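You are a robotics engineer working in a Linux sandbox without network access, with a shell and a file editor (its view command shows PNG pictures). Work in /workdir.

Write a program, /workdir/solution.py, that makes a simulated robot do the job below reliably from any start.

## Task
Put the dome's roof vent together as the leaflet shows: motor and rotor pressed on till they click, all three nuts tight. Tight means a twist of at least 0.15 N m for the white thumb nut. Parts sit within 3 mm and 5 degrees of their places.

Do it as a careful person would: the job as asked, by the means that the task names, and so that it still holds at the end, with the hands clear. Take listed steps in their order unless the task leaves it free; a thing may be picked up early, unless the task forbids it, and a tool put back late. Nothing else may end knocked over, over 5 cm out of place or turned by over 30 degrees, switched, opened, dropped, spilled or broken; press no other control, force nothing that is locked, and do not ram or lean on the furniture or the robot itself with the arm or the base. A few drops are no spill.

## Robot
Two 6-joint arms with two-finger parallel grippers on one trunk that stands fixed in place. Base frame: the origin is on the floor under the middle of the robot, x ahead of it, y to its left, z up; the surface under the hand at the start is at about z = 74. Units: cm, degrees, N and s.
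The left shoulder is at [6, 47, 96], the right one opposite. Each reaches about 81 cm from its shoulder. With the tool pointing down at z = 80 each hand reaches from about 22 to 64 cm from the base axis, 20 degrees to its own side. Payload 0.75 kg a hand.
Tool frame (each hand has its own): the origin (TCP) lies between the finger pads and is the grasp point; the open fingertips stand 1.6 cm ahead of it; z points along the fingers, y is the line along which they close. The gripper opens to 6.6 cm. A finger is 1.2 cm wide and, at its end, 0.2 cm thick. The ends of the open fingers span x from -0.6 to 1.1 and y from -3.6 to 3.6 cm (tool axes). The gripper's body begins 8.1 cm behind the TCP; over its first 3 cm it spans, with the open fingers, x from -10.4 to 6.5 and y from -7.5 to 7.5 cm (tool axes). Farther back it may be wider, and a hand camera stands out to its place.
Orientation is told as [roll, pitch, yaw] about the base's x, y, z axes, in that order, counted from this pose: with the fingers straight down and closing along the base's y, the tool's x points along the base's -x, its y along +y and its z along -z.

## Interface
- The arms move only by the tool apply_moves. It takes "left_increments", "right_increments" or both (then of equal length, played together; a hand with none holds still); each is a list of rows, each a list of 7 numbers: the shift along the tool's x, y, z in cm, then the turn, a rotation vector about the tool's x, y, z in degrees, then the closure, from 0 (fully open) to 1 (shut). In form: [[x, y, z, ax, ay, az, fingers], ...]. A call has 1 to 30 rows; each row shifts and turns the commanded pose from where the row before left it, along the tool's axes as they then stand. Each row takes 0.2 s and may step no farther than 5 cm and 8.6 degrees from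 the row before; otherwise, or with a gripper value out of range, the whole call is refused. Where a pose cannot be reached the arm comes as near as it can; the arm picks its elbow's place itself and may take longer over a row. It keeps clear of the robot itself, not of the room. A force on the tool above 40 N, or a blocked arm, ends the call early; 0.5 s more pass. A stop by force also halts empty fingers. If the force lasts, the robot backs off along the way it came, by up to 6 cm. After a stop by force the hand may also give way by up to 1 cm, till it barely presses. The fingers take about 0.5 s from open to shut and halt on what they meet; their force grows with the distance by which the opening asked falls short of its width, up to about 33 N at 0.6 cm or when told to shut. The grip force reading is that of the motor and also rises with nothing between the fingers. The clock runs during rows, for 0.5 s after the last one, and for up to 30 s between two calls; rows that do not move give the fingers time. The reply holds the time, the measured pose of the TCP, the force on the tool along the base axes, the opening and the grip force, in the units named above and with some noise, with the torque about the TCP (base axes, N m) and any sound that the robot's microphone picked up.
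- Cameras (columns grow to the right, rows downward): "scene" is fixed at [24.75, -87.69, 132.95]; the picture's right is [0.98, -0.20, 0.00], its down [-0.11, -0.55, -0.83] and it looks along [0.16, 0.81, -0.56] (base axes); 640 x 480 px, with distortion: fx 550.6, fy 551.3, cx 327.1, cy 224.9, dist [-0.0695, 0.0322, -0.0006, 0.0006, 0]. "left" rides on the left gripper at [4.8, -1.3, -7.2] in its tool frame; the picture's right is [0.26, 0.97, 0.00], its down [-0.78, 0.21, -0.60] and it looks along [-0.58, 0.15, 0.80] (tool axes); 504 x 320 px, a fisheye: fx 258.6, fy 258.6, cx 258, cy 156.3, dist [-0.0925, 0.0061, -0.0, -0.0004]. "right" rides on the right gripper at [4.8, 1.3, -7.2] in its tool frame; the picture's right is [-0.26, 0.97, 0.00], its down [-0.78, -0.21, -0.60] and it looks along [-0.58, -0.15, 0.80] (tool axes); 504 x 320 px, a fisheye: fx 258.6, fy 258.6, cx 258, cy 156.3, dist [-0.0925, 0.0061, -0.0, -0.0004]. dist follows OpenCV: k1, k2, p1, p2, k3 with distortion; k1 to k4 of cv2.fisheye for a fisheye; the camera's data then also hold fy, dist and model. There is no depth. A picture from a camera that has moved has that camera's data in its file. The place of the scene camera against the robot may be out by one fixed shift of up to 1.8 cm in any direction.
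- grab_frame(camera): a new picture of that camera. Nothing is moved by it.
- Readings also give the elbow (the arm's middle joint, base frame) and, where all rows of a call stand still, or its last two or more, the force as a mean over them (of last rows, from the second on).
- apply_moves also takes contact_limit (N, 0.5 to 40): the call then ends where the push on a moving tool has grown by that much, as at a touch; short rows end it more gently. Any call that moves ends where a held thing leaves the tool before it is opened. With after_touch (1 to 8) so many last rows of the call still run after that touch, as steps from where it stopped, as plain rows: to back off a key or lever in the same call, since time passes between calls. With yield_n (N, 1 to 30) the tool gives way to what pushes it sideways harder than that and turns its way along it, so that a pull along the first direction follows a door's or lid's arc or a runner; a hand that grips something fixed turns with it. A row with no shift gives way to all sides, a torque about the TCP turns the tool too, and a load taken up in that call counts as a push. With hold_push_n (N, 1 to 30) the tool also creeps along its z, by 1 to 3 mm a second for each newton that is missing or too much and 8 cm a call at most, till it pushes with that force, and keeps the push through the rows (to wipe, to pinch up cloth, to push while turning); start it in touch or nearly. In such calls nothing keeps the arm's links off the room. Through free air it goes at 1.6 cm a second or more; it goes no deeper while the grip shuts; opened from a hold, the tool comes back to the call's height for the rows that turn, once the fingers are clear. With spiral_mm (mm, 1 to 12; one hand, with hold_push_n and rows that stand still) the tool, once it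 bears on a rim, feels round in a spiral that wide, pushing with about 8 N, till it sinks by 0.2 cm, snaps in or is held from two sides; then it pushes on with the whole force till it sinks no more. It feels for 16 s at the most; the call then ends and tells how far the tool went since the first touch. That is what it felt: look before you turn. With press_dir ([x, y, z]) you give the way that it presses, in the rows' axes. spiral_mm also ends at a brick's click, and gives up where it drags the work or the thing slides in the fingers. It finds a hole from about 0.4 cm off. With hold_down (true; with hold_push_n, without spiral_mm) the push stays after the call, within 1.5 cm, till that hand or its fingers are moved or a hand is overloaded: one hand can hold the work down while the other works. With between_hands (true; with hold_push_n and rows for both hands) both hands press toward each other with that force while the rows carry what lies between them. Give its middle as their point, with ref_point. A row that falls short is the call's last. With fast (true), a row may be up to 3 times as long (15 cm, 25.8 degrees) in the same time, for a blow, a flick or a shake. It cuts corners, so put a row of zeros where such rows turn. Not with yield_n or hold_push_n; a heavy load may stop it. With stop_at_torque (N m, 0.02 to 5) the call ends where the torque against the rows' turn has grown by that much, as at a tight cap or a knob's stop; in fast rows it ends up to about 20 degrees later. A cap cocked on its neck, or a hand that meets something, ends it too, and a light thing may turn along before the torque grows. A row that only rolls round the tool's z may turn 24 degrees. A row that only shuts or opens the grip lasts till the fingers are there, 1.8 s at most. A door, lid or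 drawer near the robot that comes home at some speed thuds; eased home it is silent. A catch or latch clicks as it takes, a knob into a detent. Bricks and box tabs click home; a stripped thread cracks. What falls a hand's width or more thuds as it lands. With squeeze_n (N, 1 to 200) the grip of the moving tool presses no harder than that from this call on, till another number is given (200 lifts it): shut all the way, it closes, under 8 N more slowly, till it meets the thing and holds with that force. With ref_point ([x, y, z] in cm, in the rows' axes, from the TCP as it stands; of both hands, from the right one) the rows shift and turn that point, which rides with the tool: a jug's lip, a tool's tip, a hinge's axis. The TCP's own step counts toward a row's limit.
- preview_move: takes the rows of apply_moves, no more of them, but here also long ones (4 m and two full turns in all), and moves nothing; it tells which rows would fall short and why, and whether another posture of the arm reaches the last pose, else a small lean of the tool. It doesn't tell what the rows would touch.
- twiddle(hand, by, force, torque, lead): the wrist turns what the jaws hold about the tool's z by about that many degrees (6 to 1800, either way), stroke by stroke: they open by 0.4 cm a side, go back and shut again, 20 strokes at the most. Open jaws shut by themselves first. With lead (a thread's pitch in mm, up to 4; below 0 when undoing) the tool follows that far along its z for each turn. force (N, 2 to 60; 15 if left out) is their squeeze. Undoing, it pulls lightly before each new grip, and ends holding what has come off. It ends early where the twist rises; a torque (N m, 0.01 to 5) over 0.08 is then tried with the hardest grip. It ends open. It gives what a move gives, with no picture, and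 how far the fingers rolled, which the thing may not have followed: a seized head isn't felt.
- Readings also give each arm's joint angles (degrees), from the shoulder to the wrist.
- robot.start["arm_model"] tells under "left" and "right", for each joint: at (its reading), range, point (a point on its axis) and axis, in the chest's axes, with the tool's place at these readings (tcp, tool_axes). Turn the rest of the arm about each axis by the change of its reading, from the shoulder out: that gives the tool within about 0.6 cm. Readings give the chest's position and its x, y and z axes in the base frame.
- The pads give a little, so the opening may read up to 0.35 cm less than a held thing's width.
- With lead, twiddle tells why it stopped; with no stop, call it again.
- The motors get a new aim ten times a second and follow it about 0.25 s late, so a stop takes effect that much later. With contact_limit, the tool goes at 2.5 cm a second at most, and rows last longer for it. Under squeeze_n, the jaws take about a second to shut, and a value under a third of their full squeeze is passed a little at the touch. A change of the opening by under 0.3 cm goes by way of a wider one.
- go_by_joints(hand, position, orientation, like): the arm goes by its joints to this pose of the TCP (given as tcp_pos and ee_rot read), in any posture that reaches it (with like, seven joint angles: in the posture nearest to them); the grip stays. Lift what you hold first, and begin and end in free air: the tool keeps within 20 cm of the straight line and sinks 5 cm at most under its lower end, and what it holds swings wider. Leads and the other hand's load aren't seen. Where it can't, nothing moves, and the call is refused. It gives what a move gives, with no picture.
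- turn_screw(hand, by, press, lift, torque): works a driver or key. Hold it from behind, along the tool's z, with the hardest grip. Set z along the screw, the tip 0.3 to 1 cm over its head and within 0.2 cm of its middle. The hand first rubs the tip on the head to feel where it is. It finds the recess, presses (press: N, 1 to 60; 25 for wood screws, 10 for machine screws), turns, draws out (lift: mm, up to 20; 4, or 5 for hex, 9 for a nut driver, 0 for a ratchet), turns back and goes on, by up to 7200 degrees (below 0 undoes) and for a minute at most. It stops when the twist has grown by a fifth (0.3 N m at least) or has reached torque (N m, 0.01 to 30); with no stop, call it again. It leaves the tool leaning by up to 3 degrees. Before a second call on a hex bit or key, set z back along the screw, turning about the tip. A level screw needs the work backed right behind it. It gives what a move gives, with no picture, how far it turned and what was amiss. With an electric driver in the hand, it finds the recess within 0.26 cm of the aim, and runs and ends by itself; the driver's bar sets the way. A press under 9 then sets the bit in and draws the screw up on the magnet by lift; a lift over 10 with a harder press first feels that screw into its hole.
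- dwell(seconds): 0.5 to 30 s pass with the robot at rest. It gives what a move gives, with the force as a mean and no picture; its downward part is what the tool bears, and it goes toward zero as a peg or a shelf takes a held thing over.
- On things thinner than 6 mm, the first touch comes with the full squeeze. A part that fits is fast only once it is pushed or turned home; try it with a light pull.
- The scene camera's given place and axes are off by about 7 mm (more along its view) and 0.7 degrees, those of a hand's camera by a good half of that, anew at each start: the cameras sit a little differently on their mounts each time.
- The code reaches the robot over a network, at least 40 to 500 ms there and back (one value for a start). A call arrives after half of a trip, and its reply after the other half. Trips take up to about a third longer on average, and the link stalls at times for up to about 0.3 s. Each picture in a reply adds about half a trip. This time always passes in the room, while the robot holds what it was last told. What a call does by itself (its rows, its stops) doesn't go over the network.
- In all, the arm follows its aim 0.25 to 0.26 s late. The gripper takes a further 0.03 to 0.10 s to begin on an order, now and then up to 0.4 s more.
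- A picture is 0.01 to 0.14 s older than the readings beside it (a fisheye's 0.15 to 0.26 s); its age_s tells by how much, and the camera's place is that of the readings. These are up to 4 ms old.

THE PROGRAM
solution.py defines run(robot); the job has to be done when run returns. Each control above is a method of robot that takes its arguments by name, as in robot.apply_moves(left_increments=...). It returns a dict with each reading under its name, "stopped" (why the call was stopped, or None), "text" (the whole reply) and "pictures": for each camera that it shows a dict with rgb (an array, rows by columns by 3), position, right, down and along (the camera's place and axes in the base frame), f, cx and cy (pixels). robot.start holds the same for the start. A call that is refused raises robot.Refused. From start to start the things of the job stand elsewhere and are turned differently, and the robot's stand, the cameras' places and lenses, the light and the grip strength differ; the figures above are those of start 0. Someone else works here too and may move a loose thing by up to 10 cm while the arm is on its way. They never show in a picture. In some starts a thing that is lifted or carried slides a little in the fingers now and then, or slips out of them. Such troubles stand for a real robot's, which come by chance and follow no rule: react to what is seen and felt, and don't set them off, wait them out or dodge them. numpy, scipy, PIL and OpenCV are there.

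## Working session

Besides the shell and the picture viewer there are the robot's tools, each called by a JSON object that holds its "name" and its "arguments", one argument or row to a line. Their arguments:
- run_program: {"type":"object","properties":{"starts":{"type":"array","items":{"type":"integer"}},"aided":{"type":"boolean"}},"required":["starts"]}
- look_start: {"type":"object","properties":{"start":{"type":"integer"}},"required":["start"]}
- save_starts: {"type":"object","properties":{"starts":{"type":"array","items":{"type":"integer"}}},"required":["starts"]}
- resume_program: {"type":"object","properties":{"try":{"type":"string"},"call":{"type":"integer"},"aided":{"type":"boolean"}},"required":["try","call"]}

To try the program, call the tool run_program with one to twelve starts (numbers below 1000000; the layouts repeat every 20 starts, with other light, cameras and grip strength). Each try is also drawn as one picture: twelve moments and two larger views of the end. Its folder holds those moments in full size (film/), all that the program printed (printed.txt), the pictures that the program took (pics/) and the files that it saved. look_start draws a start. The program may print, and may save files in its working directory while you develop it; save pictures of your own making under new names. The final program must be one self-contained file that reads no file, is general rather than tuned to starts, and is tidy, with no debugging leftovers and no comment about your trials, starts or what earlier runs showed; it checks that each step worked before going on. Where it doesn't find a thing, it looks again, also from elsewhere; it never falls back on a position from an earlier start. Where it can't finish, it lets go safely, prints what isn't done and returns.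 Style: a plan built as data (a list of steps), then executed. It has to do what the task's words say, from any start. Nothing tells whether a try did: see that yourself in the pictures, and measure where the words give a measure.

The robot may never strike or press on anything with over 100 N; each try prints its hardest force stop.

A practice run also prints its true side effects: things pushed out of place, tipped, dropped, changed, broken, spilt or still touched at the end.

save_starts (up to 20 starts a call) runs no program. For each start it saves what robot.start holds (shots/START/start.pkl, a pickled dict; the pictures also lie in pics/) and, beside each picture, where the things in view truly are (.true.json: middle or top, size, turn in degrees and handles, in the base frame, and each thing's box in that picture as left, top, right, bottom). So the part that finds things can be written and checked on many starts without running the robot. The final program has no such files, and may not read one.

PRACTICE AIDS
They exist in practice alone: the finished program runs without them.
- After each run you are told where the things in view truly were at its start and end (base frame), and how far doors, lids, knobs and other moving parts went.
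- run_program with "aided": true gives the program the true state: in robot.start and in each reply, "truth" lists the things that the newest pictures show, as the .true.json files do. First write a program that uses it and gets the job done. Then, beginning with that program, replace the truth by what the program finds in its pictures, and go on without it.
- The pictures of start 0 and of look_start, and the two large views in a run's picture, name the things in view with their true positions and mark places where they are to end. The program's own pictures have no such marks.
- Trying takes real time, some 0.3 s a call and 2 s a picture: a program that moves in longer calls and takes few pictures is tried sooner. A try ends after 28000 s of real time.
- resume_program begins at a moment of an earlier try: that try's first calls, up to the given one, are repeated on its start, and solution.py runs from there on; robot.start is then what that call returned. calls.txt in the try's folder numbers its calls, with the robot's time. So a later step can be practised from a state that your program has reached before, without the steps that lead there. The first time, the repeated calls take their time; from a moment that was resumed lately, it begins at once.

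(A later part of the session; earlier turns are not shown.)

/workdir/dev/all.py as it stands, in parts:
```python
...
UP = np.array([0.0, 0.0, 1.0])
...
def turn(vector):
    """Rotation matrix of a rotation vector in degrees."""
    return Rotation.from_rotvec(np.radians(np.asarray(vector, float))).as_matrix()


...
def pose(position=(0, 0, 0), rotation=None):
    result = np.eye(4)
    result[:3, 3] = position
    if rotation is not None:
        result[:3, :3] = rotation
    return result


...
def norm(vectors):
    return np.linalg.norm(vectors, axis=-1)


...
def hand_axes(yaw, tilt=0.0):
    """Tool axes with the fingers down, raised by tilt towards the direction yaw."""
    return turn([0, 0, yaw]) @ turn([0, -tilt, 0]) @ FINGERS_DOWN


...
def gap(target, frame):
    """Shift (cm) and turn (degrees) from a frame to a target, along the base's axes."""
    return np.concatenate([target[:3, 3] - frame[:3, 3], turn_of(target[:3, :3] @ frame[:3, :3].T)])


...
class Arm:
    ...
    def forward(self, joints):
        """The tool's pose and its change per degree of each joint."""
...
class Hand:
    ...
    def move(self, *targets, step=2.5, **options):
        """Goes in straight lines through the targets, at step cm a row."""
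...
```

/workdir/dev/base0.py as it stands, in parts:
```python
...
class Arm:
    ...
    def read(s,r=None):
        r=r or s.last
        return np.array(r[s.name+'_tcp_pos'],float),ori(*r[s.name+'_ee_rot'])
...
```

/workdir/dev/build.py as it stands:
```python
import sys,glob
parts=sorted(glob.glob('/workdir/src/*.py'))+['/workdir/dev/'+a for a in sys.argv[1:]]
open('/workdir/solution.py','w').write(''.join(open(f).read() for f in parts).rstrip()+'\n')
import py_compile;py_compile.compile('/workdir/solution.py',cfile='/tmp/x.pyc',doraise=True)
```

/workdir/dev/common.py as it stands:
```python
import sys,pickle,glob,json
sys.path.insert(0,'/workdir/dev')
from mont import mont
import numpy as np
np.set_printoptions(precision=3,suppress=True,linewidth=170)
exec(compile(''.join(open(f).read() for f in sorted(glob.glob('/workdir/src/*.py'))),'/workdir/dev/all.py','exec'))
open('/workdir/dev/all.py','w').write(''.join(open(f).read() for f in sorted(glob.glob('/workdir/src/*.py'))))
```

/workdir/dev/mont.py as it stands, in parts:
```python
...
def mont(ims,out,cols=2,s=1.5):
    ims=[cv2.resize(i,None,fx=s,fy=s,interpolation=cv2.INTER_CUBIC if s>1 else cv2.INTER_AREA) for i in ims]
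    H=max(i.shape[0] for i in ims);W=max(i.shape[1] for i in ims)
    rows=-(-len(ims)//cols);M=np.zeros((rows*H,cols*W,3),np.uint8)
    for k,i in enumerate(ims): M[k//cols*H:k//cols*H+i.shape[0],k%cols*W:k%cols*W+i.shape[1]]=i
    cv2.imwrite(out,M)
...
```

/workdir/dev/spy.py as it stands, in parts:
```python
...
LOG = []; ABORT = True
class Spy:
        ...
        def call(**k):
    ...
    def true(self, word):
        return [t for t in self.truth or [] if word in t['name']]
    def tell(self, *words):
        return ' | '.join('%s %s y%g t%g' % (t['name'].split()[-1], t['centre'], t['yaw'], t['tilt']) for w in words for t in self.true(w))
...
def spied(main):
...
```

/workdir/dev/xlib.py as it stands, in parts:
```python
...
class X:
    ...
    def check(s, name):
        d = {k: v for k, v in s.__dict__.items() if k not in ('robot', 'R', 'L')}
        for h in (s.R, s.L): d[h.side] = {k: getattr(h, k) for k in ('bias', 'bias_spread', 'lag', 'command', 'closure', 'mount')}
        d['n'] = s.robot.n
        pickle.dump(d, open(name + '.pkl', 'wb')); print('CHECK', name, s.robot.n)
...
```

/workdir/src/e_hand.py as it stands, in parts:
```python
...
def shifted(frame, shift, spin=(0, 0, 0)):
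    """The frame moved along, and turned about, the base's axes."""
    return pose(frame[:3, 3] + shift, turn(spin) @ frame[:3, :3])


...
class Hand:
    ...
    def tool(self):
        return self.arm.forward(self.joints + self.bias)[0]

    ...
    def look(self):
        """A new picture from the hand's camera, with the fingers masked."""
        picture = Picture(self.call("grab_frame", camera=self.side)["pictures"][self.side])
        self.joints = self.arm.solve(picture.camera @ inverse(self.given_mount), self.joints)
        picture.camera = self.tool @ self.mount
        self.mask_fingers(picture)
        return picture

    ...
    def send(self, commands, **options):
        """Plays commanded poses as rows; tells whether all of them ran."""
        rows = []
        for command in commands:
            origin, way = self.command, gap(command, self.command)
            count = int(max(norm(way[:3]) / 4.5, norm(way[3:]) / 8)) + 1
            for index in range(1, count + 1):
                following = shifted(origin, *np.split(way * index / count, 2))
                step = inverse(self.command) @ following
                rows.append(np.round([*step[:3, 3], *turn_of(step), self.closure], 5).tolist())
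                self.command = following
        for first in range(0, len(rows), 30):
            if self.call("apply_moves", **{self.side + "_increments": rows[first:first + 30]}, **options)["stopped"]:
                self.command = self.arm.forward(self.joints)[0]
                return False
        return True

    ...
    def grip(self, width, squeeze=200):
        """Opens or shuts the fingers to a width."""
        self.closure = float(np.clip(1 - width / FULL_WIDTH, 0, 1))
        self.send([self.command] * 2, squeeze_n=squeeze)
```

View /workdir/pics/b.png

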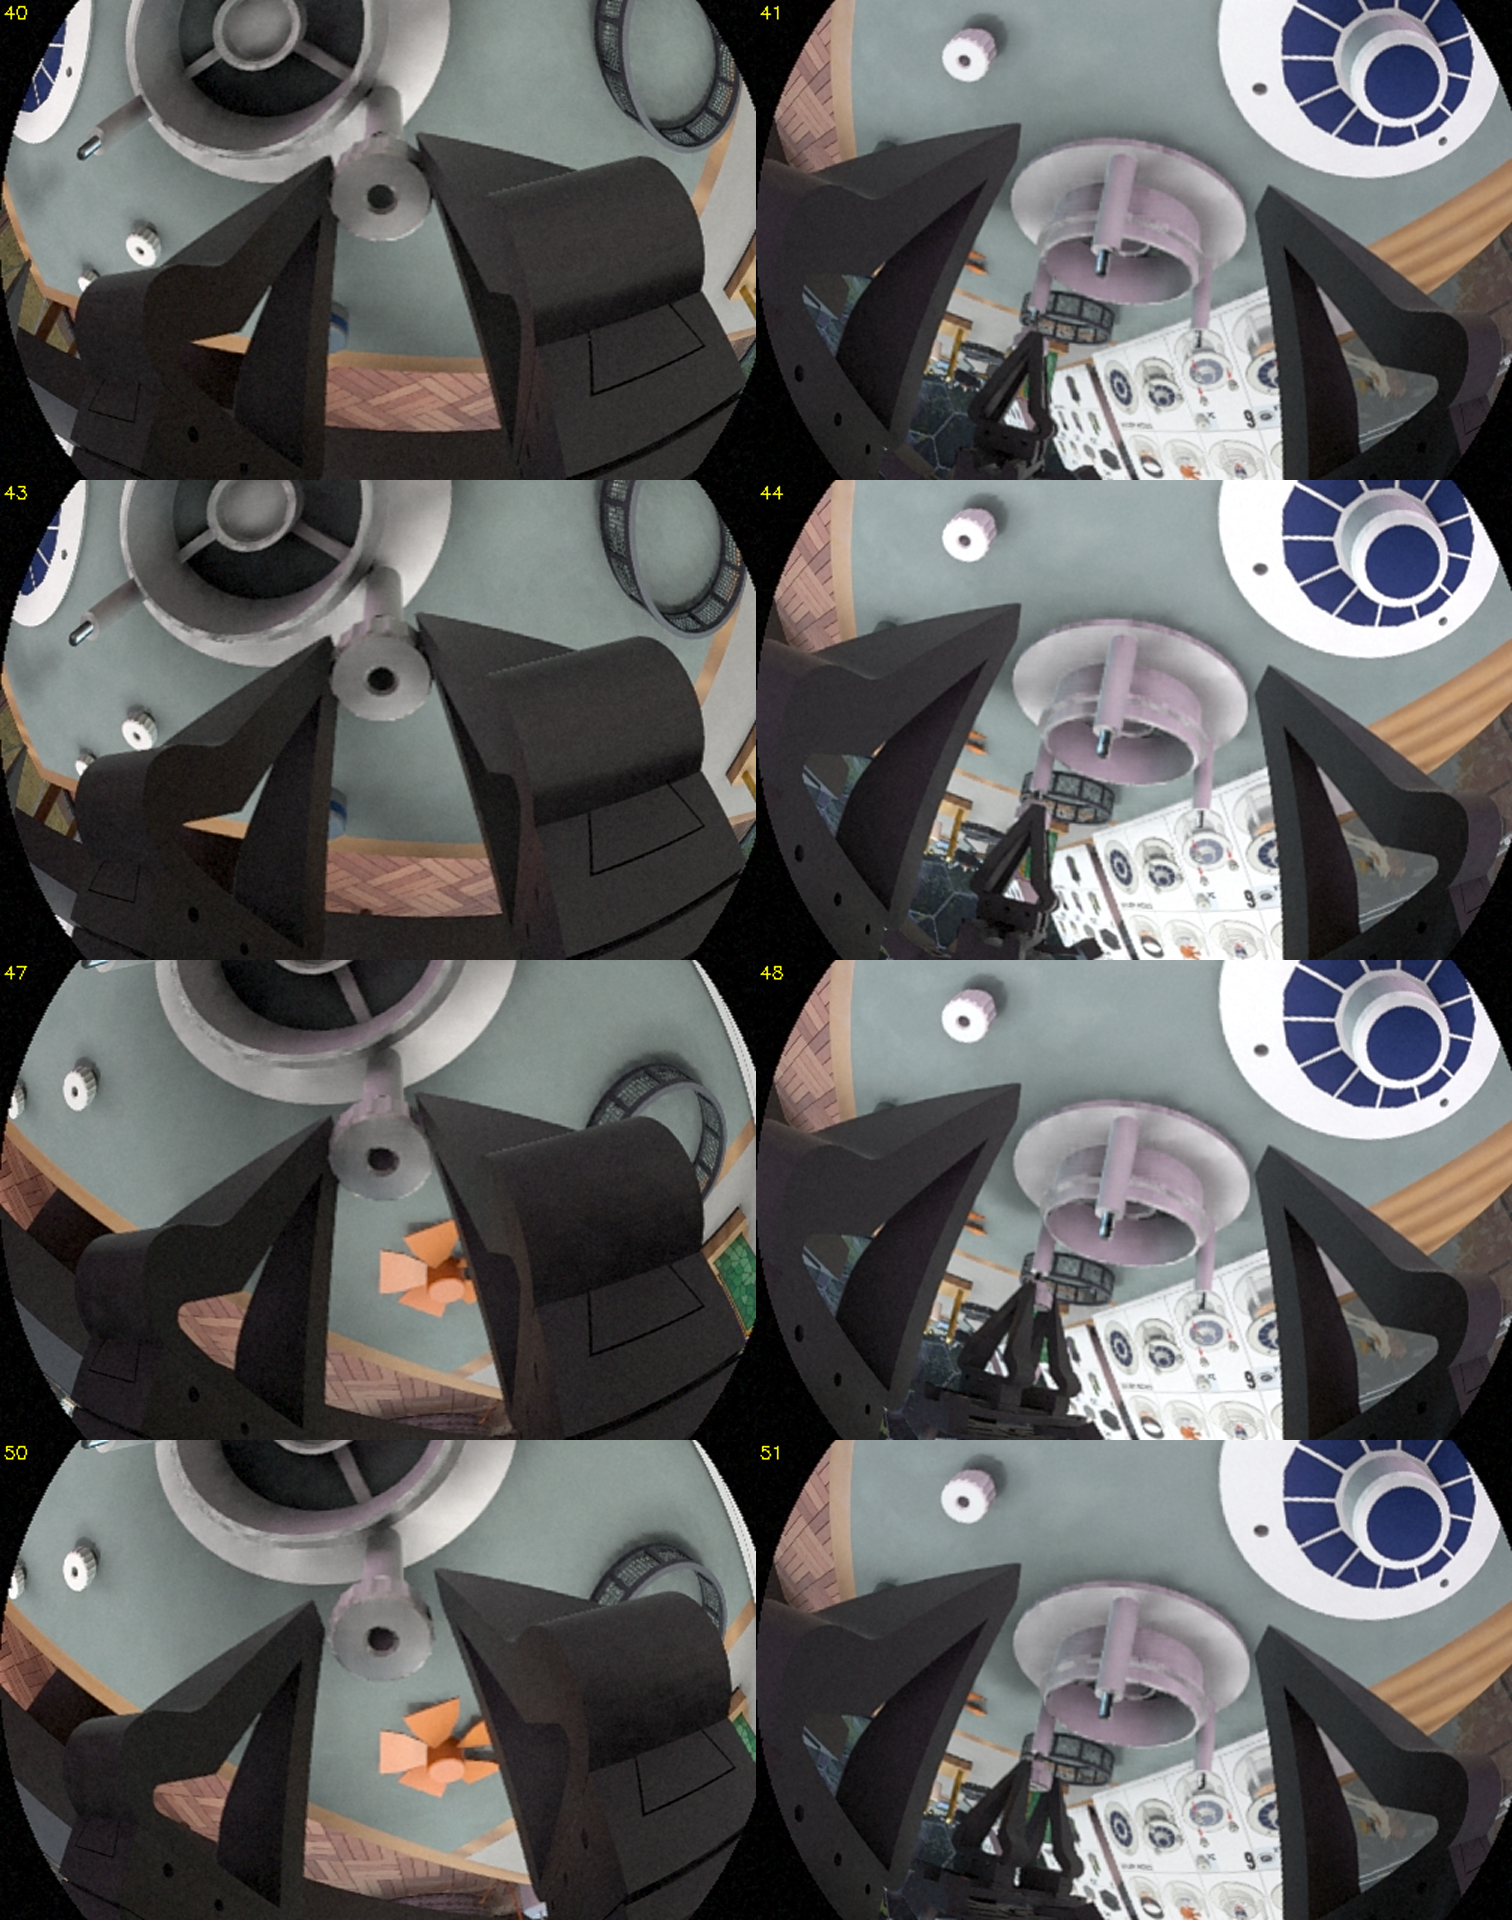

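```bash
cd /workdir; python3 - <<'E'
s=open('src/e_hand.py').read()
s=s.replace('''            count = int(max(norm(way[:3]) / 4.5, norm(way[3:]) / 8)) + 1
''','''            rolling = norm(way[:3]) + norm(np.cross(way[3:], origin[:3, 2])) < 1e-6
            count = int(max(norm(way[:3]) / 4.5, norm(way[3:]) / (23.5 if rolling else 8))) + 1
''')
open('src/e_hand.py','w').write(s)
E
cat > dev/x12.py <<'E'
def main(robot):
    s = X(robot, '018_start0/turned'); R, L = s.R, s.L
    def nut(): return [(t['centre'], t['yaw'], t['tilt']) for t in robot.true('nut') if t['centre'][2] > 77]
    def st(tag, look=True):
        if look: L.look()
        print(tag, robot.n, robot.t, R.tool[:3, 3], R.joints[5].round(1), R.force, 'twist', (R.torque @ R.tool[:3, 2]).round(3), R.width, nut(), robot.tell('housing'))
    def roll(a, **k): return R.send([R.command @ pose(rotation=turn([0, 0, a * j / 3])) for j in (1, 2, 3)], **k)
    R.grip(3.4); R.command = shifted(R.command, .25 * UP); R.send([R.command])
    for i in range(14):
        R.grip(3.4); R.command = shifted(R.command, -.07 * UP); R.send([R.command]); roll(-165 - R.joints[5]); R.grip(0); st('shut', False)
        y = robot.true('housing')[0]['yaw']
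        s.check('s%d' % i)
        ok = roll(330, stop_at_torque=.2); st('turned')
        if not ok or abs(robot.true('housing')[0]['yaw'] - y) > 10: break
run = spied(main)
E
sed -i 's/R.command = shifted(R.command, .25 \* UP); R.send(\[R.command\])/R.send([shifted(R.command, .25 * UP)])/; s/R.command = shifted(R.command, -.07 \* UP); R.send(\[R.command\])/R.send([shifted(R.command, -.07 * UP)])/' dev/x12.py; python3 dev/build.py spy.py xlib.py x12.py; tail -5 runs/018_start0/calls.txt | cut -c1-150
```

```text
47 60.9 s grab_frame
48 61.4 s grab_frame
49 64.1 s apply_moves
50 64.4 s grab_frame
51 64.8 s grab_frame
```

{"name": "resume_program", "arguments": {
  "try": "runs/018_start0",
  "call": 48,
  "aided": true
}}

```text
start 0: the program ran to its end; ended at 141 s after 42 calls; force stops 0; side effects: wv nut is still touched; picture: runs/019_start0/film.png
truly, at the start (base frame, cm): vent housing middle [48.2, -14.2, 77.8], turned -90.0 degrees; insect screen middle [51.8, -35.2, 75.4], turned -86.0 degrees; solar hood middle [50.7, 5.8, 75.0], turned -90.0 degrees; fan motor middle [29.8, -17.8, 75.7], turned -105.0 degrees; fan rotor middle [36.7, -31.1, 75.0], turned -90.0 degrees; white thumb nut middle [29.5, 3.2, 74.8], turned -123.0 degrees; white thumb nut middle [28.7, -9.0, 74.8], turned -67.0 degrees; white thumb nut middle [34.9, -5.3, 74.8], turned -82.0 degrees; brass post middle [35.7, -59.2, 79.8], turned -90.0 degrees; brass post middle [40.7, -59.2, 79.8], turned -90.0 degrees; green mosaic pane middle [54.7, -52.9, 79.4], turned 0.0 degrees; yellow mosaic pane middle [54.7, -56.5, 79.4], turned 0.0 degrees; vent leaflet middle [72.0, -31.2, 87.3], turned -90.0 degrees; brass post middle [35.7, -64.2, 79.8], turned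 -90.0 degrees; brass post middle [40.7, -64.2, 79.8], turned -90.0 degrees; purple mosaic pane middle [54.7, -60.1, 79.4], turned 0.0 degrees
truly, at the end (base frame, cm): vent housing middle [45.7, -27.0, 77.8], turned 128.0 degrees; insect screen middle [50.2, -40.1, 75.4], turned -61.0 degrees; solar hood middle [50.7, 5.8, 75.0], turned -90.0 degrees; fan motor middle [29.8, -17.8, 75.7], turned -105.0 degrees; fan rotor middle [34.1, -31.2, 75.0], turned -84.0 degrees; white thumb nut middle [29.5, 3.2, 74.8], turned -123.0 degrees; white thumb nut middle [44.7, -20.3, 81.5], turned -43.0 degrees; white thumb nut middle [34.9, -5.3, 74.8], turned -82.0 degrees; vent leaflet middle [72.0, -31.2, 87.3], turned -90.0 degrees; green mosaic pane middle [54.7, -52.9, 79.4], turned 0.0 degrees; yellow mosaic pane middle [54.7, -56.5, 79.4], turned 0.0 degrees; brass post middle [40.7, -59.2, 79.8], turned -90.0 degrees; brass post middle [35.7, -59.2, 79.8], turned -90.0 degrees; purple mosaic pane middle [54.7, -60.1, 79.4], turned 0.0 degrees; pane holder middle [54.7, -61.7, 74.9], turned -90.0 degrees; purple mosaic pane middle [54.7, -63.7, 79.4], turned 0.0 degrees
truly, parts that move: dome door turns from 0 (shut) to 95 (open) degrees: 0 at the start, 0 to 0 on the way, 0 at the end
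CHECK s5 88
turned 90 140.1 [ 44.68 -19.34  82.1 ] 164.1 [-2.1 -1.1  3.5] twist -0.053 2.31 [([44.7, -20.3, 81.5], -43.0, 0)] housing [45.7, -27.0, 77.8] y128 t0
```

```bash
cd /workdir; grep -v CHECK runs/019*/out.txt | cut -c1-250
```

```text
shut 58 74.8 [ 44.77 -19.32  82.58] -164.6 [0.5 0.6 3. ] twist 0.009 2.22 [([45.0, -20.0, 82.0], 128.0, 0)] housing [48.3, -14.1, 77.8] y-90 t0
turned 60 78.7 [ 44.61 -19.27  82.52] 164.5 [-0.8 -0.4  0.8] twist 0.018 2.22 [([44.8, -20.0, 81.9], 161.0, 0)] housing [48.2, -14.2, 77.8] y-90 t0
shut 64 86.6 [ 44.65 -19.32  82.44] -164.7 [-2.  -0.8  0.9] twist 0.072 2.37 [([44.8, -20.1, 81.9], 161.0, 0)] housing [48.2, -14.2, 77.8] y-90 t0
turned 66 90.4 [ 44.55 -19.29  82.39] 164.5 [ 0.4 -0.3  0.9] twist -0.001 2.37 [([44.7, -20.1, 81.9], -168.0, 0)] housing [48.2, -14.2, 77.8] y-90 t0
shut 70 98.7 [ 44.65 -19.3   82.33] -164.7 [-3.4 -2.7  0.4] twist 0.03 2.31 [([44.7, -20.1, 81.8], -168.0, 0)] housing [48.2, -14.2, 77.8] y-90 t0
turned 72 102.5 [ 44.61 -19.28  82.32] 163.9 [-0.7  0.2  0.1] twist -0.081 2.31 [([44.7, -20.1, 81.8], -138.0, 0)] housing [48.2, -14.3, 77.8] y-90 t0
shut 76 111.3 [ 44.67 -19.35  82.36] -164.6 [-4.6 -2.8 -0.1] twist -0.03 2.22 [([44.7, -20.1, 81.7], -138.0, 0)] housing [48.1, -14.3, 77.8] y-91 t0
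turned 78 115.1 [ 44.56 -19.25  82.27] 164.5 [ 0.9 -0.6  1.2] twist -0.022 2.22 [([44.7, -20.2, 81.7], -107.0, 0)] housing [48.2, -14.3, 77.8] y-91 t0
shut 82 122.9 [ 44.64 -19.38  82.21] -165.0 [-3.4 -2.9 -0.2] twist 0.009 2.31 [([44.6, -20.2, 81.6], -106.0, 0)] housing [48.2, -14.4, 77.8] y-91 t0
turned 84 126.7 [ 44.57 -19.29  82.2 ] 164.2 [-3.3 -2.2 -0.1] twist -0.023 2.34 [([44.7, -20.2, 81.6], -75.0, 0)] housing [48.2, -14.4, 77.8] y-92 t0
shut 88 135.1 [ 44.69 -19.39  82.12] -164.7 [-3.1 -2.1  2.7] twist 0.076 2.34 [([44.6, -20.2, 81.5], -74.0, 0)] housing [48.2, -14.4, 77.8] y-92 t0
turned 90 140.1 [ 44.68 -19.34  82.1 ] 164.1 [-2.1 -1.1  3.5] twist -0.053 2.31 [([44.7, -20.3, 81.5], -43.0, 0)] housing [45.7, -27.0, 77.8] y128 t0
```

```bash
cd /workdir; sed -n 84,92p runs/019_start0/calls.txt; cat > dev/x13.py <<'E'
def main(robot):
    s = X(robot, '019_start0/s5'); R, L = s.R, s.L
    def nut(): return [(t['centre'], t['yaw'], t['tilt']) for t in robot.true('nut') if t['centre'][2] > 77]
    def st(tag, look=True):
        if look: L.look()
        print(tag, robot.n, robot.t, R.tool[:3, 3], R.joints[5].round(1), 'lag', gap(R.command, R.arm.forward(R.joints)[0]), R.force, 'twist', (R.torque @ R.tool[:3, 2]).round(3), R.width, *((nut(), robot.tell('housing')) if look else ()))
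    def roll(a, n=1, still=0, **k):
        c = [R.command @ pose(rotation=turn([0, 0, a * (j + 1) / n])) for j in range(n)]
        return R.send(c + c[-1:] * still, **k)
    for i in range(3): roll(30, still=4); st('free', False)
    print(R.reply['text'])
    for i in range(3): R.call('dwell', seconds=1); st('dwell', False)
    roll(60); st('free')
    R.send([shifted(R.command, -.3 * j * UP) for j in range(1, 5)]); st('push')
    for i in range(10): roll(8, 2, 4); st('turn')
    R.look()
    R.send([shifted(R.command, -.3 * j * UP) for j in range(1, 3)]); st('push')
    for i in range(3): roll(8, 2, 4); st('turn')
    R.look()
run = spied(main)
E
python3 dev/build.py spy.py xlib.py x13.py
```

```text
84 127.0 s grab_frame
85 128.9 s apply_moves
86 129.9 s apply_moves
87 133.7 s apply_moves
88 135.1 s apply_moves
89 140.1 s apply_moves
90 140.4 s grab_frame
```

{"name": "resume_program", "arguments": {
  "try": "runs/019_start0",
  "call": 88,
  "aided": true
}}

```text
start 0: the program ran to its end; ended at 187 s after 44 calls; force stops 0; side effects: wv nut is still touched; picture: runs/020_start0/film.png
truly, at the start (base frame, cm): vent housing middle [48.2, -14.2, 77.8], turned -90.0 degrees; insect screen middle [51.8, -35.2, 75.4], turned -86.0 degrees; solar hood middle [50.7, 5.8, 75.0], turned -90.0 degrees; fan motor middle [29.8, -17.8, 75.7], turned -105.0 degrees; fan rotor middle [36.7, -31.1, 75.0], turned -90.0 degrees; white thumb nut middle [29.5, 3.2, 74.8], turned -123.0 degrees; white thumb nut middle [28.7, -9.0, 74.8], turned -67.0 degrees; white thumb nut middle [34.9, -5.3, 74.8], turned -82.0 degrees; brass post middle [35.7, -59.2, 79.8], turned -90.0 degrees; brass post middle [40.7, -59.2, 79.8], turned -90.0 degrees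; green mosaic pane middle [54.7, -52.9, 79.4], turned 0.0 degrees; yellow mosaic pane middle [54.7, -56.5, 79.4], turned 0.0 degrees; vent leaflet middle [72.0, -31.2, 87.3], turned -90.0 degrees; brass post middle [35.7, -64.2, 79.8], turned -90.0 degrees; brass post middle [40.7, -64.2, 79.8], turned -90.0 degrees; purple mosaic pane middle [54.7, -60.1, 79.4], turned 0.0 degrees
truly, at the end (base frame, cm): vent housing middle [50.4, -14.9, 77.8], turned -104.0 degrees; insect screen middle [51.8, -35.2, 75.4], turned -86.0 degrees; solar hood middle [50.7, 5.8, 75.0], turned -90.0 degrees; fan motor middle [29.8, -17.8, 75.7], turned -105.0 degrees; fan rotor middle [36.7, -31.1, 75.0], turned -90.0 degrees; white thumb nut middle [29.5, 3.2, 74.8], turned -123.0 degrees; white thumb nut middle [45.6, -19.8, 81.5], turned 85.0 degrees; white thumb nut middle [34.9, -5.3, 74.8], turned -82.0 degrees; vent leaflet middle [72.0, -31.2, 87.3], turned -90.0 degrees; green mosaic pane middle [54.7, -52.9, 79.4], turned 0.0 degrees; yellow mosaic pane middle [54.7, -56.5, 79.4], turned 0.0 degrees; brass post middle [40.7, -59.2, 79.8], turned -90.0 degrees; brass post middle [35.7, -59.2, 79.8], turned -90.0 degrees; purple mosaic pane middle [54.7, -60.1, 79.4], turned 0.0 degrees; pane holder middle [54.7, -61.7, 74.9], turned -90.0 degrees
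turn 129 183.3 [ 44.65 -18.27  81.91] 80.9 lag [-0.12 -1.2  -1.77 -1.62  1.45 -0.77] [-3.4  3.1 14.9] twist -0.002 1.83 [([45.6, -19.7, 81.5], 85.0, 0)] housing [50.4, -14.8, 77.8] y-104 t0
turn 131 185.8 [ 44.63 -18.13  81.91] 88.6 lag [-0.1  -1.34 -1.77 -1.84  1.49 -1.07] [-3.7  3.4 12.9] twist -0.089 1.68 [([45.6, -19.8, 81.5], 85.0, 0)] housing [50.4, -14.9, 77.8] y-104 t0
```

```bash
cd /workdir; grep -v CHECK runs/020*/out.txt | cut -c1-280
```

```text
free 93 139.6 [ 44.76 -19.49  82.1 ] -135.4 lag [-0.23  0.04 -0.18  0.25  0.12 -0.42] [-1.4 -2.8  1.6] twist -0.062 2.34
free 94 141.6 [ 44.73 -19.46  82.09] -105.4 lag [-0.2   0.02 -0.17  0.19  0.   -0.4 ] [-4.  -4.   0.1] twist -0.079 2.34
free 95 143.6 [ 44.73 -19.48  82.09] -75.4 lag [-0.2   0.04 -0.17  0.23 -0.03 -0.41] [-4.7 -2.7 -0.1] twist -0.099 2.34
t: 143.6
left_tcp_pos: [41.73, -0.91, 83.98]
left_ee_rot: [-0.1, -25.6, -70.4]
left_ft_force: [0.7, 0.4, 0.9]
left_mean force: [-0.05, 0.33, 0.13]
left_torque: [0.0, 0.04, -0.01]
left_width: 6.6
left_gripper_force: 0.1
left_joint angles: [50.4, 41.5, 0.0, 73.1, 12.9, 41.9, -27.9]
left_elbow: [21.49, 28.18, 114.5]
right_tcp_pos: [45.07, -20.28, 82.08]
right_ee_rot: [1.1, 2.6, 112.0]
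right_ft_force: [-4.7, -2.7, -0.1]
right_mean force: [-4.06, -3.88, 0.44]
right_torque: [0.06, -0.2, 0.1]
right_width: 2.34
right_gripper_force: 32.9
right_joint angles: [35.3, 34.8, 0.0, 85.6, -2.6, 61.3, -75.4]
right_elbow: [24.0, -34.3, 117.2]
right joints allow a turn about the tool's z of: [250.0, -100.0]
chest position: [-0.01, 0.02, 96.0]
chest axes: [[1.0, 0.0, 0.0], [0.0, 1.0, 0.0], [0.0, 0.0, 1.0]]
dwell 96 145.4 [ 44.73 -19.47  82.08] -75.4 lag [-0.2   0.03 -0.16  0.23 -0.03 -0.41] [-4.5 -3.   0.6] twist -0.08 2.34
dwell 97 147.2 [ 44.73 -19.46  82.08] -75.4 lag [-0.2   0.02 -0.16  0.23 -0.03 -0.41] [-3.7 -3.   1.4] twist -0.08 2.34
dwell 98 149.0 [ 44.73 -19.46  82.08] -75.4 lag [-0.2   0.02 -0.16  0.23 -0.03 -0.41] [-3.8 -3.   2.2] twist -0.03 2.34
free 100 150.4 [ 44.65 -19.38  82.1 ] -15.6 lag [-0.12 -0.06 -0.18  0.13 -0.08 -0.66] [-1.3 -2.   2.7] twist -0.056 2.34 [([45.0, -19.9, 81.5], 136.0, 0)] housing [48.5, -14.0, 77.8] y-91 t0
push 102 152.4 [ 44.89 -19.31  82.06] -15.3 lag [-0.36 -0.14 -1.33 -0.36  0.43 -0.16] [-4.3 -4.7 17. ] twist 0.001 2.34 [([45.2, -19.8, 81.5], 136.0, 0)] housing [48.6, -13.9, 77.8] y-90 t0
turn 104 154.9 [ 44.87 -19.29  82.04] -7.4 lag [-0.34 -0.16 -1.31 -0.39  0.47 -0.26] [-4.1 -3.2 19.5] twist -0.039 2.34 [([45.2, -19.8, 81.5], 128.0, 0)] housing [48.6, -13.9, 77.8] y-90 t0
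turn 106 157.3 [ 44.84 -19.26  82.04] 0.3 lag [-0.31 -0.19 -1.31 -0.42  0.6  -0.66] [-2.8 -2.2 17.8] twist -0.099 2.34 [([45.2, -19.8, 81.5], 120.0, 0)] housing [48.6, -13.9, 77.8] y-90 t0
turn 108 159.7 [ 44.81 -19.21  82.05] 8.4 lag [-0.28 -0.24 -1.32 -0.37  0.74 -0.76] [-3.  -2.2 20. ] twist -0.139 2.34 [([45.2, -19.8, 81.5], 112.0, 0)] housing [48.6, -13.9, 77.8] y-90 t0
turn 110 162.1 [ 44.78 -19.17  82.05] 16.3 lag [-0.25 -0.28 -1.32 -0.39  0.71 -0.95] [-10.6  -7.3  14.7] twist -0.181 2.34 [([45.2, -19.8, 81.5], 104.0, 0)] housing [48.6, -13.9, 77.8] y-90 t0
turn 112 164.5 [ 44.76 -19.16  82.04] 23.4 lag [-0.23 -0.3  -1.32 -0.31  0.81 -1.94] [-7.9 -6.5 14.4] twist -0.48 2.34 [([45.2, -19.8, 81.5], 100.0, 0)] housing [48.6, -13.9, 77.8] y-90 t0
turn 114 166.9 [ 44.74 -19.04  82.02] 30.8 lag [-0.21 -0.42 -1.29 -0.55  0.75 -2.54] [-8.3 -5.6 12. ] twist -0.541 2.31 [([45.3, -19.7, 81.5], 98.0, 0)] housing [48.9, -13.9, 77.8] y-92 t0
turn 116 169.3 [ 44.59 -18.91  81.97] 40.0 lag [-0.06 -0.55 -1.24 -0.55  0.57 -1.43] [-3.5 -0.2 16.2] twist -0.281 2.19 [([45.3, -19.7, 81.5], 97.0, 0)] housing [48.9, -13.9, 77.8] y-92 t0
turn 118 171.7 [ 44.45 -18.8   81.99] 47.6 lag [ 0.07 -0.66 -1.26 -0.43  0.57 -2.13] [-11.2  -3.8  14.5] twist -0.371 2.16 [([45.3, -19.7, 81.5], 97.0, 0)] housing [48.9, -13.9, 77.8] y-92 t0
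turn 120 174.1 [ 44.46 -18.72  81.96] 55.2 lag [ 0.07 -0.74 -1.23 -0.68  0.59 -2.43] [-4.7  0.6 13.5] twist -0.448 2.1 [([45.4, -19.6, 81.5], 95.0, 0)] housing [49.2, -14.0, 77.8] y-94 t0
turn 122 176.5 [ 44.67 -18.72  81.97] 64.6 lag [-0.14 -0.74 -1.24 -0.91  1.05 -0.94] [-0.2  3.9 12.2] twist -0.088 2.1 [([45.6, -19.8, 81.5], 86.0, 0)] housing [50.3, -14.8, 77.8] y-103 t0
push 125 178.5 [ 44.71 -18.69  81.96] 64.8 lag [-0.18 -0.77 -1.83 -1.04  1.23 -0.75] [-1.9  3.4 19.7] twist -0.007 2.1 [([45.6, -19.7, 81.5], 86.0, 0)] housing [50.3, -14.8, 77.8] y-104 t0
turn 127 181.0 [ 44.67 -18.52  81.93] 71.9 lag [-0.14 -0.94 -1.8  -1.22  1.23 -1.65] [-4.3  1.3 16.1] twist -0.231 2.04 [([45.6, -19.7, 81.5], 85.0, 0)] housing [50.4, -14.8, 77.8] y-104 t0
turn 129 183.3 [ 44.65 -18.27  81.91] 80.9 lag [-0.12 -1.2  -1.77 -1.62  1.45 -0.77] [-3.4  3.1 14.9] twist -0.002 1.83 [([45.6, -19.7, 81.5], 85.0, 0)] housing [50.4, -14.8, 77.8] y-104 t0
turn 131 185.8 [ 44.63 -18.13  81.91] 88.6 lag [-0.1  -1.34 -1.77 -1.84  1.49 -1.07] [-3.7  3.4 12.9] twist -0.089 1.68 [([45.6, -19.8, 81.5], 85.0, 0)] housing [50.4, -14.9, 77.8] y-104 t0
```

```bash
cd /workdir/dev; cat mont.py; cat > t9.py <<'E'
from common import *
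ims=[]
for n in range(20):
    s=pickle.load(open('/workdir/shots/%d/start.pkl'%n,'rb'))
    T=json.load(open('/workdir/shots/%d/pics/000_scene.true.json'%n))['things']
    print(n,s['left_tcp_pos'],s['right_tcp_pos'],s['chest position'],' '.join('%s(%.0f,%.0f|%.0f)'%(t['name'].split()[-1][:3],*t['centre'][:2],np.hypot(t['centre'][0]-6,t['centre'][1]+47)) for t in T if t['name'].split()[-1] in('housing','hood','nut','motor','rotor','screen')))
    if n in(2,5,7,11,14,18):
        for c in('left','right'): ims.append(s['pictures'][c]['rgb'][:,:,::-1].copy())
mont(ims,'/workdir/pics/b.png',4,1)
E
python3 t9.py
```

```text
import sys,cv2,numpy as np
def mont(ims,out,cols=2,s=1.5):
    ims=[cv2.resize(i,None,fx=s,fy=s,interpolation=cv2.INTER_CUBIC if s>1 else cv2.INTER_AREA) for i in ims]
    H=max(i.shape[0] for i in ims);W=max(i.shape[1] for i in ims)
    rows=-(-len(ims)//cols);M=np.zeros((rows*H,cols*W,3),np.uint8)
    for k,i in enumerate(ims): M[k//cols*H:k//cols*H+i.shape[0],k%cols*W:k%cols*W+i.shape[1]]=i
    cv2.imwrite(out,M)
if __name__=='__main__':
    out,cols,s=sys.argv[1],int(sys.argv[2]),float(sys.argv[3])
    mont([cv2.imread(f) for f in sys.argv[4:]],out,cols,s)
0 [35.33, 1.8, 95.55] [37.25, -31.14, 104.66] [-0.01, 0.02, 96.0] hou(48,-14|53) scr(52,-35|47) hoo(51,6|69) mot(30,-18|38) rot(37,-31|35) nut(30,3|55) nut(29,-9|44) nut(35,-5|51)
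1 [35.12, 4.15, 95.62] [36.49, -34.66, 99.21] [-0.0, 0.01, 96.02] hou(48,-14|53) scr(50,-37|45) hoo(51,6|69) mot(30,-19|37) rot(34,-29|33) nut(28,-3|49) nut(29,-10|44) nut(37,-2|54)
2 [34.83, 6.13, 99.8] [33.89, -24.48, 102.88] [-0.01, -0.01, 96.0] hou(48,-13|54) scr(53,-32|49) hoo(51,6|69) mot(28,-20|35) rot(39,-36|35) nut(36,9|64) nut(30,3|55) nut(32,-6|48)
3 [35.16, 4.05, 95.61] [35.89, -28.3, 108.87] [-0.0, -0.0, 96.0] hou(48,-14|53) scr(50,-35|45) hoo(51,6|69) mot(29,-13|41) rot(35,-32|33) nut(33,9|62) nut(28,-1|51) nut(35,-1|54)
4 [28.44, 5.84, 104.23] [31.89, -27.06, 108.66] [0.01, 0.02, 96.01] hou(48,-14|53) scr(53,-34|49) hoo(51,6|69) mot(28,-18|36) rot(35,-36|31) nut(40,-1|57) nut(32,1|55) nut(31,-6|48)
5 [34.78, 6.52, 101.36] [35.74, -21.76, 106.98] [-0.0, -0.0, 96.0] hou(48,-14|53) scr(50,-37|45) hoo(51,6|69) mot(32,-21|37) rot(37,-31|35) nut(35,10|64) nut(34,2|56) nut(36,-4|52)
6 [35.27, 2.69, 95.57] [46.6, -36.03, 100.65] [-0.0, -0.01, 95.99] hou(48,-13|54) scr(52,-35|48) hoo(51,6|69) mot(32,-20|38) rot(34,-34|31) nut(36,9|64) nut(32,2|55) nut(29,-16|39)
7 [35.22, 3.3, 95.62] [38.4, -30.08, 98.35] [0.01, -0.0, 96.0] hou(48,-14|53) scr(52,-36|48) hoo(51,6|69) mot(29,-12|42) rot(35,-29|34) nut(35,8|62) nut(30,0|53) nut(37,-2|55)
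8 [28.67, 4.27, 104.95] [46.38, -33.66, 100.4] [0.01, 0.0, 96.0] hou(48,-13|54) scr(50,-37|45) hoo(51,6|69) mot(28,-18|37) rot(34,-28|34) nut(37,14|68) nut(31,1|54) nut(29,-6|47)
9 [35.29, 2.41, 97.59] [34.9, -22.98, 104.42] [0.0, -0.02, 96.0] hou(48,-14|53) scr(53,-33|49) hoo(51,6|69) mot(32,-21|37) rot(38,-37|33) nut(37,11|66) nut(33,1|55) nut(28,-12|41)
10 [28.08, 7.2, 105.7] [42.8, -37.72, 103.16] [-0.01, 0.01, 96.0] hou(48,-13|54) scr(53,-36|48) hoo(51,6|69) mot(30,-20|36) rot(35,-30|34) nut(30,6|58) nut(34,0|55) nut(32,-7|48)
11 [28.89, 2.67, 104.33] [40.0, -32.7, 104.13] [-0.01, 0.02, 96.0] hou(49,-13|55) scr(50,-36|46) hoo(51,6|69) mot(29,-22|34) rot(34,-30|33) nut(33,10|63) nut(28,0|53) nut(38,-3|55)
12 [35.31, 1.81, 95.58] [41.65, -37.54, 106.4] [0.01, -0.01, 95.99] hou(48,-14|54) scr(50,-34|46) hoo(51,6|69) mot(33,-20|38) rot(36,-35|32) nut(34,9|62) nut(34,1|55) nut(29,-6|47)
13 [35.27, 3.19, 95.65] [38.56, -23.5, 101.26] [-0.01, -0.0, 95.99] hou(48,-14|54) scr(51,-34|47) hoo(51,6|69) mot(30,-19|37) rot(35,-31|33) nut(30,8|60) nut(30,0|53) nut(31,-9|45)
14 [35.05, 4.82, 95.68] [46.14, -28.86, 98.22] [-0.0, -0.0, 95.98] hou(48,-14|53) scr(53,-34|49) hoo(51,6|69) mot(30,-12|43) rot(36,-32|33) nut(31,10|62) nut(30,4|56) nut(36,-2|54)
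15 [35.29, 2.85, 95.65] [43.42, -38.84, 107.54] [0.02, -0.01, 95.98] hou(48,-14|53) scr(52,-35|48) hoo(51,6|69) mot(29,-18|37) rot(36,-30|35) nut(32,9|62) nut(30,-2|50) nut(37,-2|55)
16 [35.11, 4.51, 95.64] [37.13, -28.42, 107.33] [-0.01, -0.0, 95.99] hou(48,-14|53) scr(51,-34|47) hoo(51,6|69) mot(29,-19|36) rot(34,-30|33) nut(29,-3|50) nut(32,2|56) nut(36,-3|54)
17 [28.75, 4.09, 107.1] [40.34, -31.2, 107.07] [0.01, 0.0, 96.01] hou(48,-14|53) scr(53,-35|48) hoo(52,5|69) mot(32,-22|36) rot(37,-31|35) nut(32,10|63) nut(28,-2|51) nut(34,-5|51)
18 [35.04, 4.82, 95.66] [35.71, -27.73, 101.43] [-0.02, 0.0, 96.01] hou(47,-14|53) scr(52,-37|47) hoo(51,6|69) mot(30,-17|38) rot(35,-30|34) nut(37,13|68) nut(30,1|53) nut(34,-3|52)
19 [34.92, 5.75, 98.21] [37.72, -23.82, 102.3] [0.0, -0.0, 95.99] hou(48,-14|53) scr(52,-34|48) hoo(50,5|69) mot(31,-22|35) rot(34,-33|31) nut(35,8|63) nut(35,0|55) nut(28,-10|43)
```

View /workdir/pics/b.png

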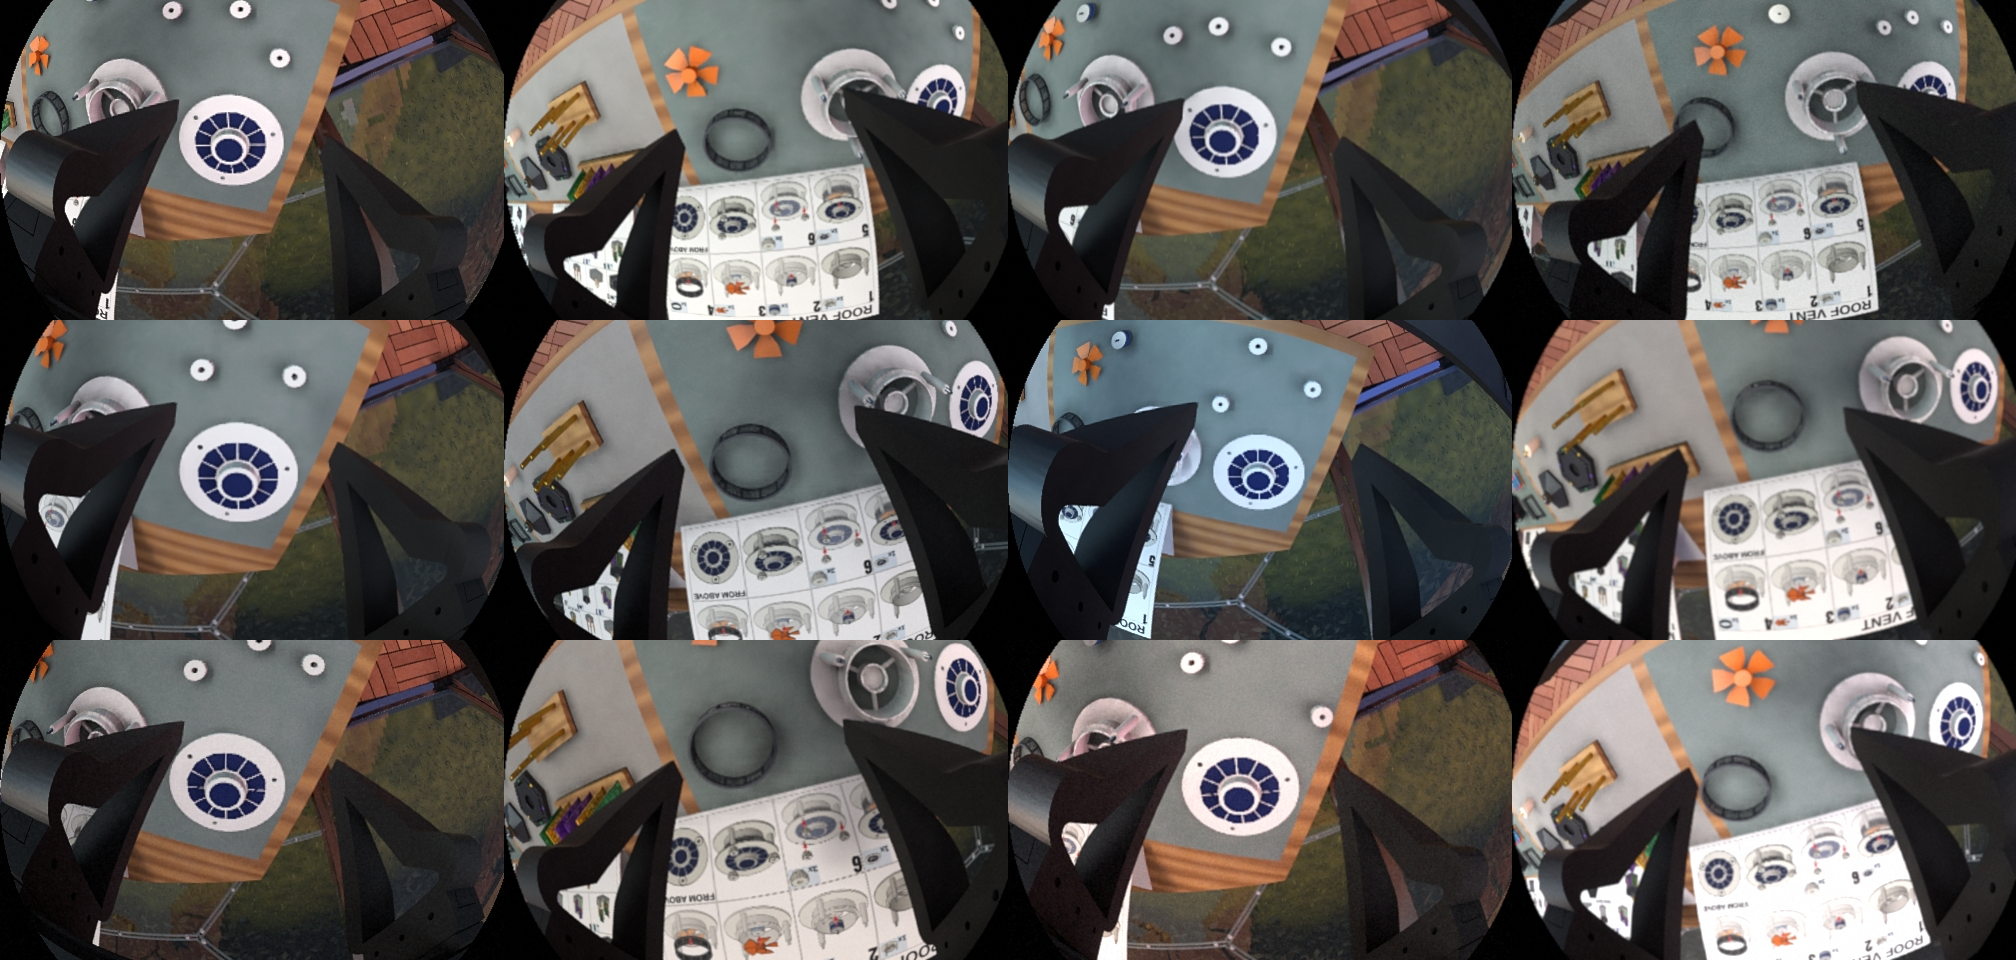

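```bash
cd /workdir; cat > dev/x14.py <<'E'
def main(robot):
    s = X(robot); R, L = s.R, s.L
    L.move(pose([27, 28, 97], hand_axes(-45)), step=4); L.look()
    for x, y, z, yaw in ((29, -22, 100, 15), (28, -6, 97, 30), (40, -30, 98, 15), (40, -10, 96, 30), (28, -36, 96, 15)):
        R.move(pose([x, y, z], hand_axes(yaw)), step=4); R.look(); print(R.joints)
    LOG.append(dict(scene=robot.grab_frame(camera='scene')['pictures']['scene'], truth=robot.truth, n=99))
run = spied(main)
E
python3 dev/build.py spy.py xlib.py x14.py
```

```text
(no output)
```

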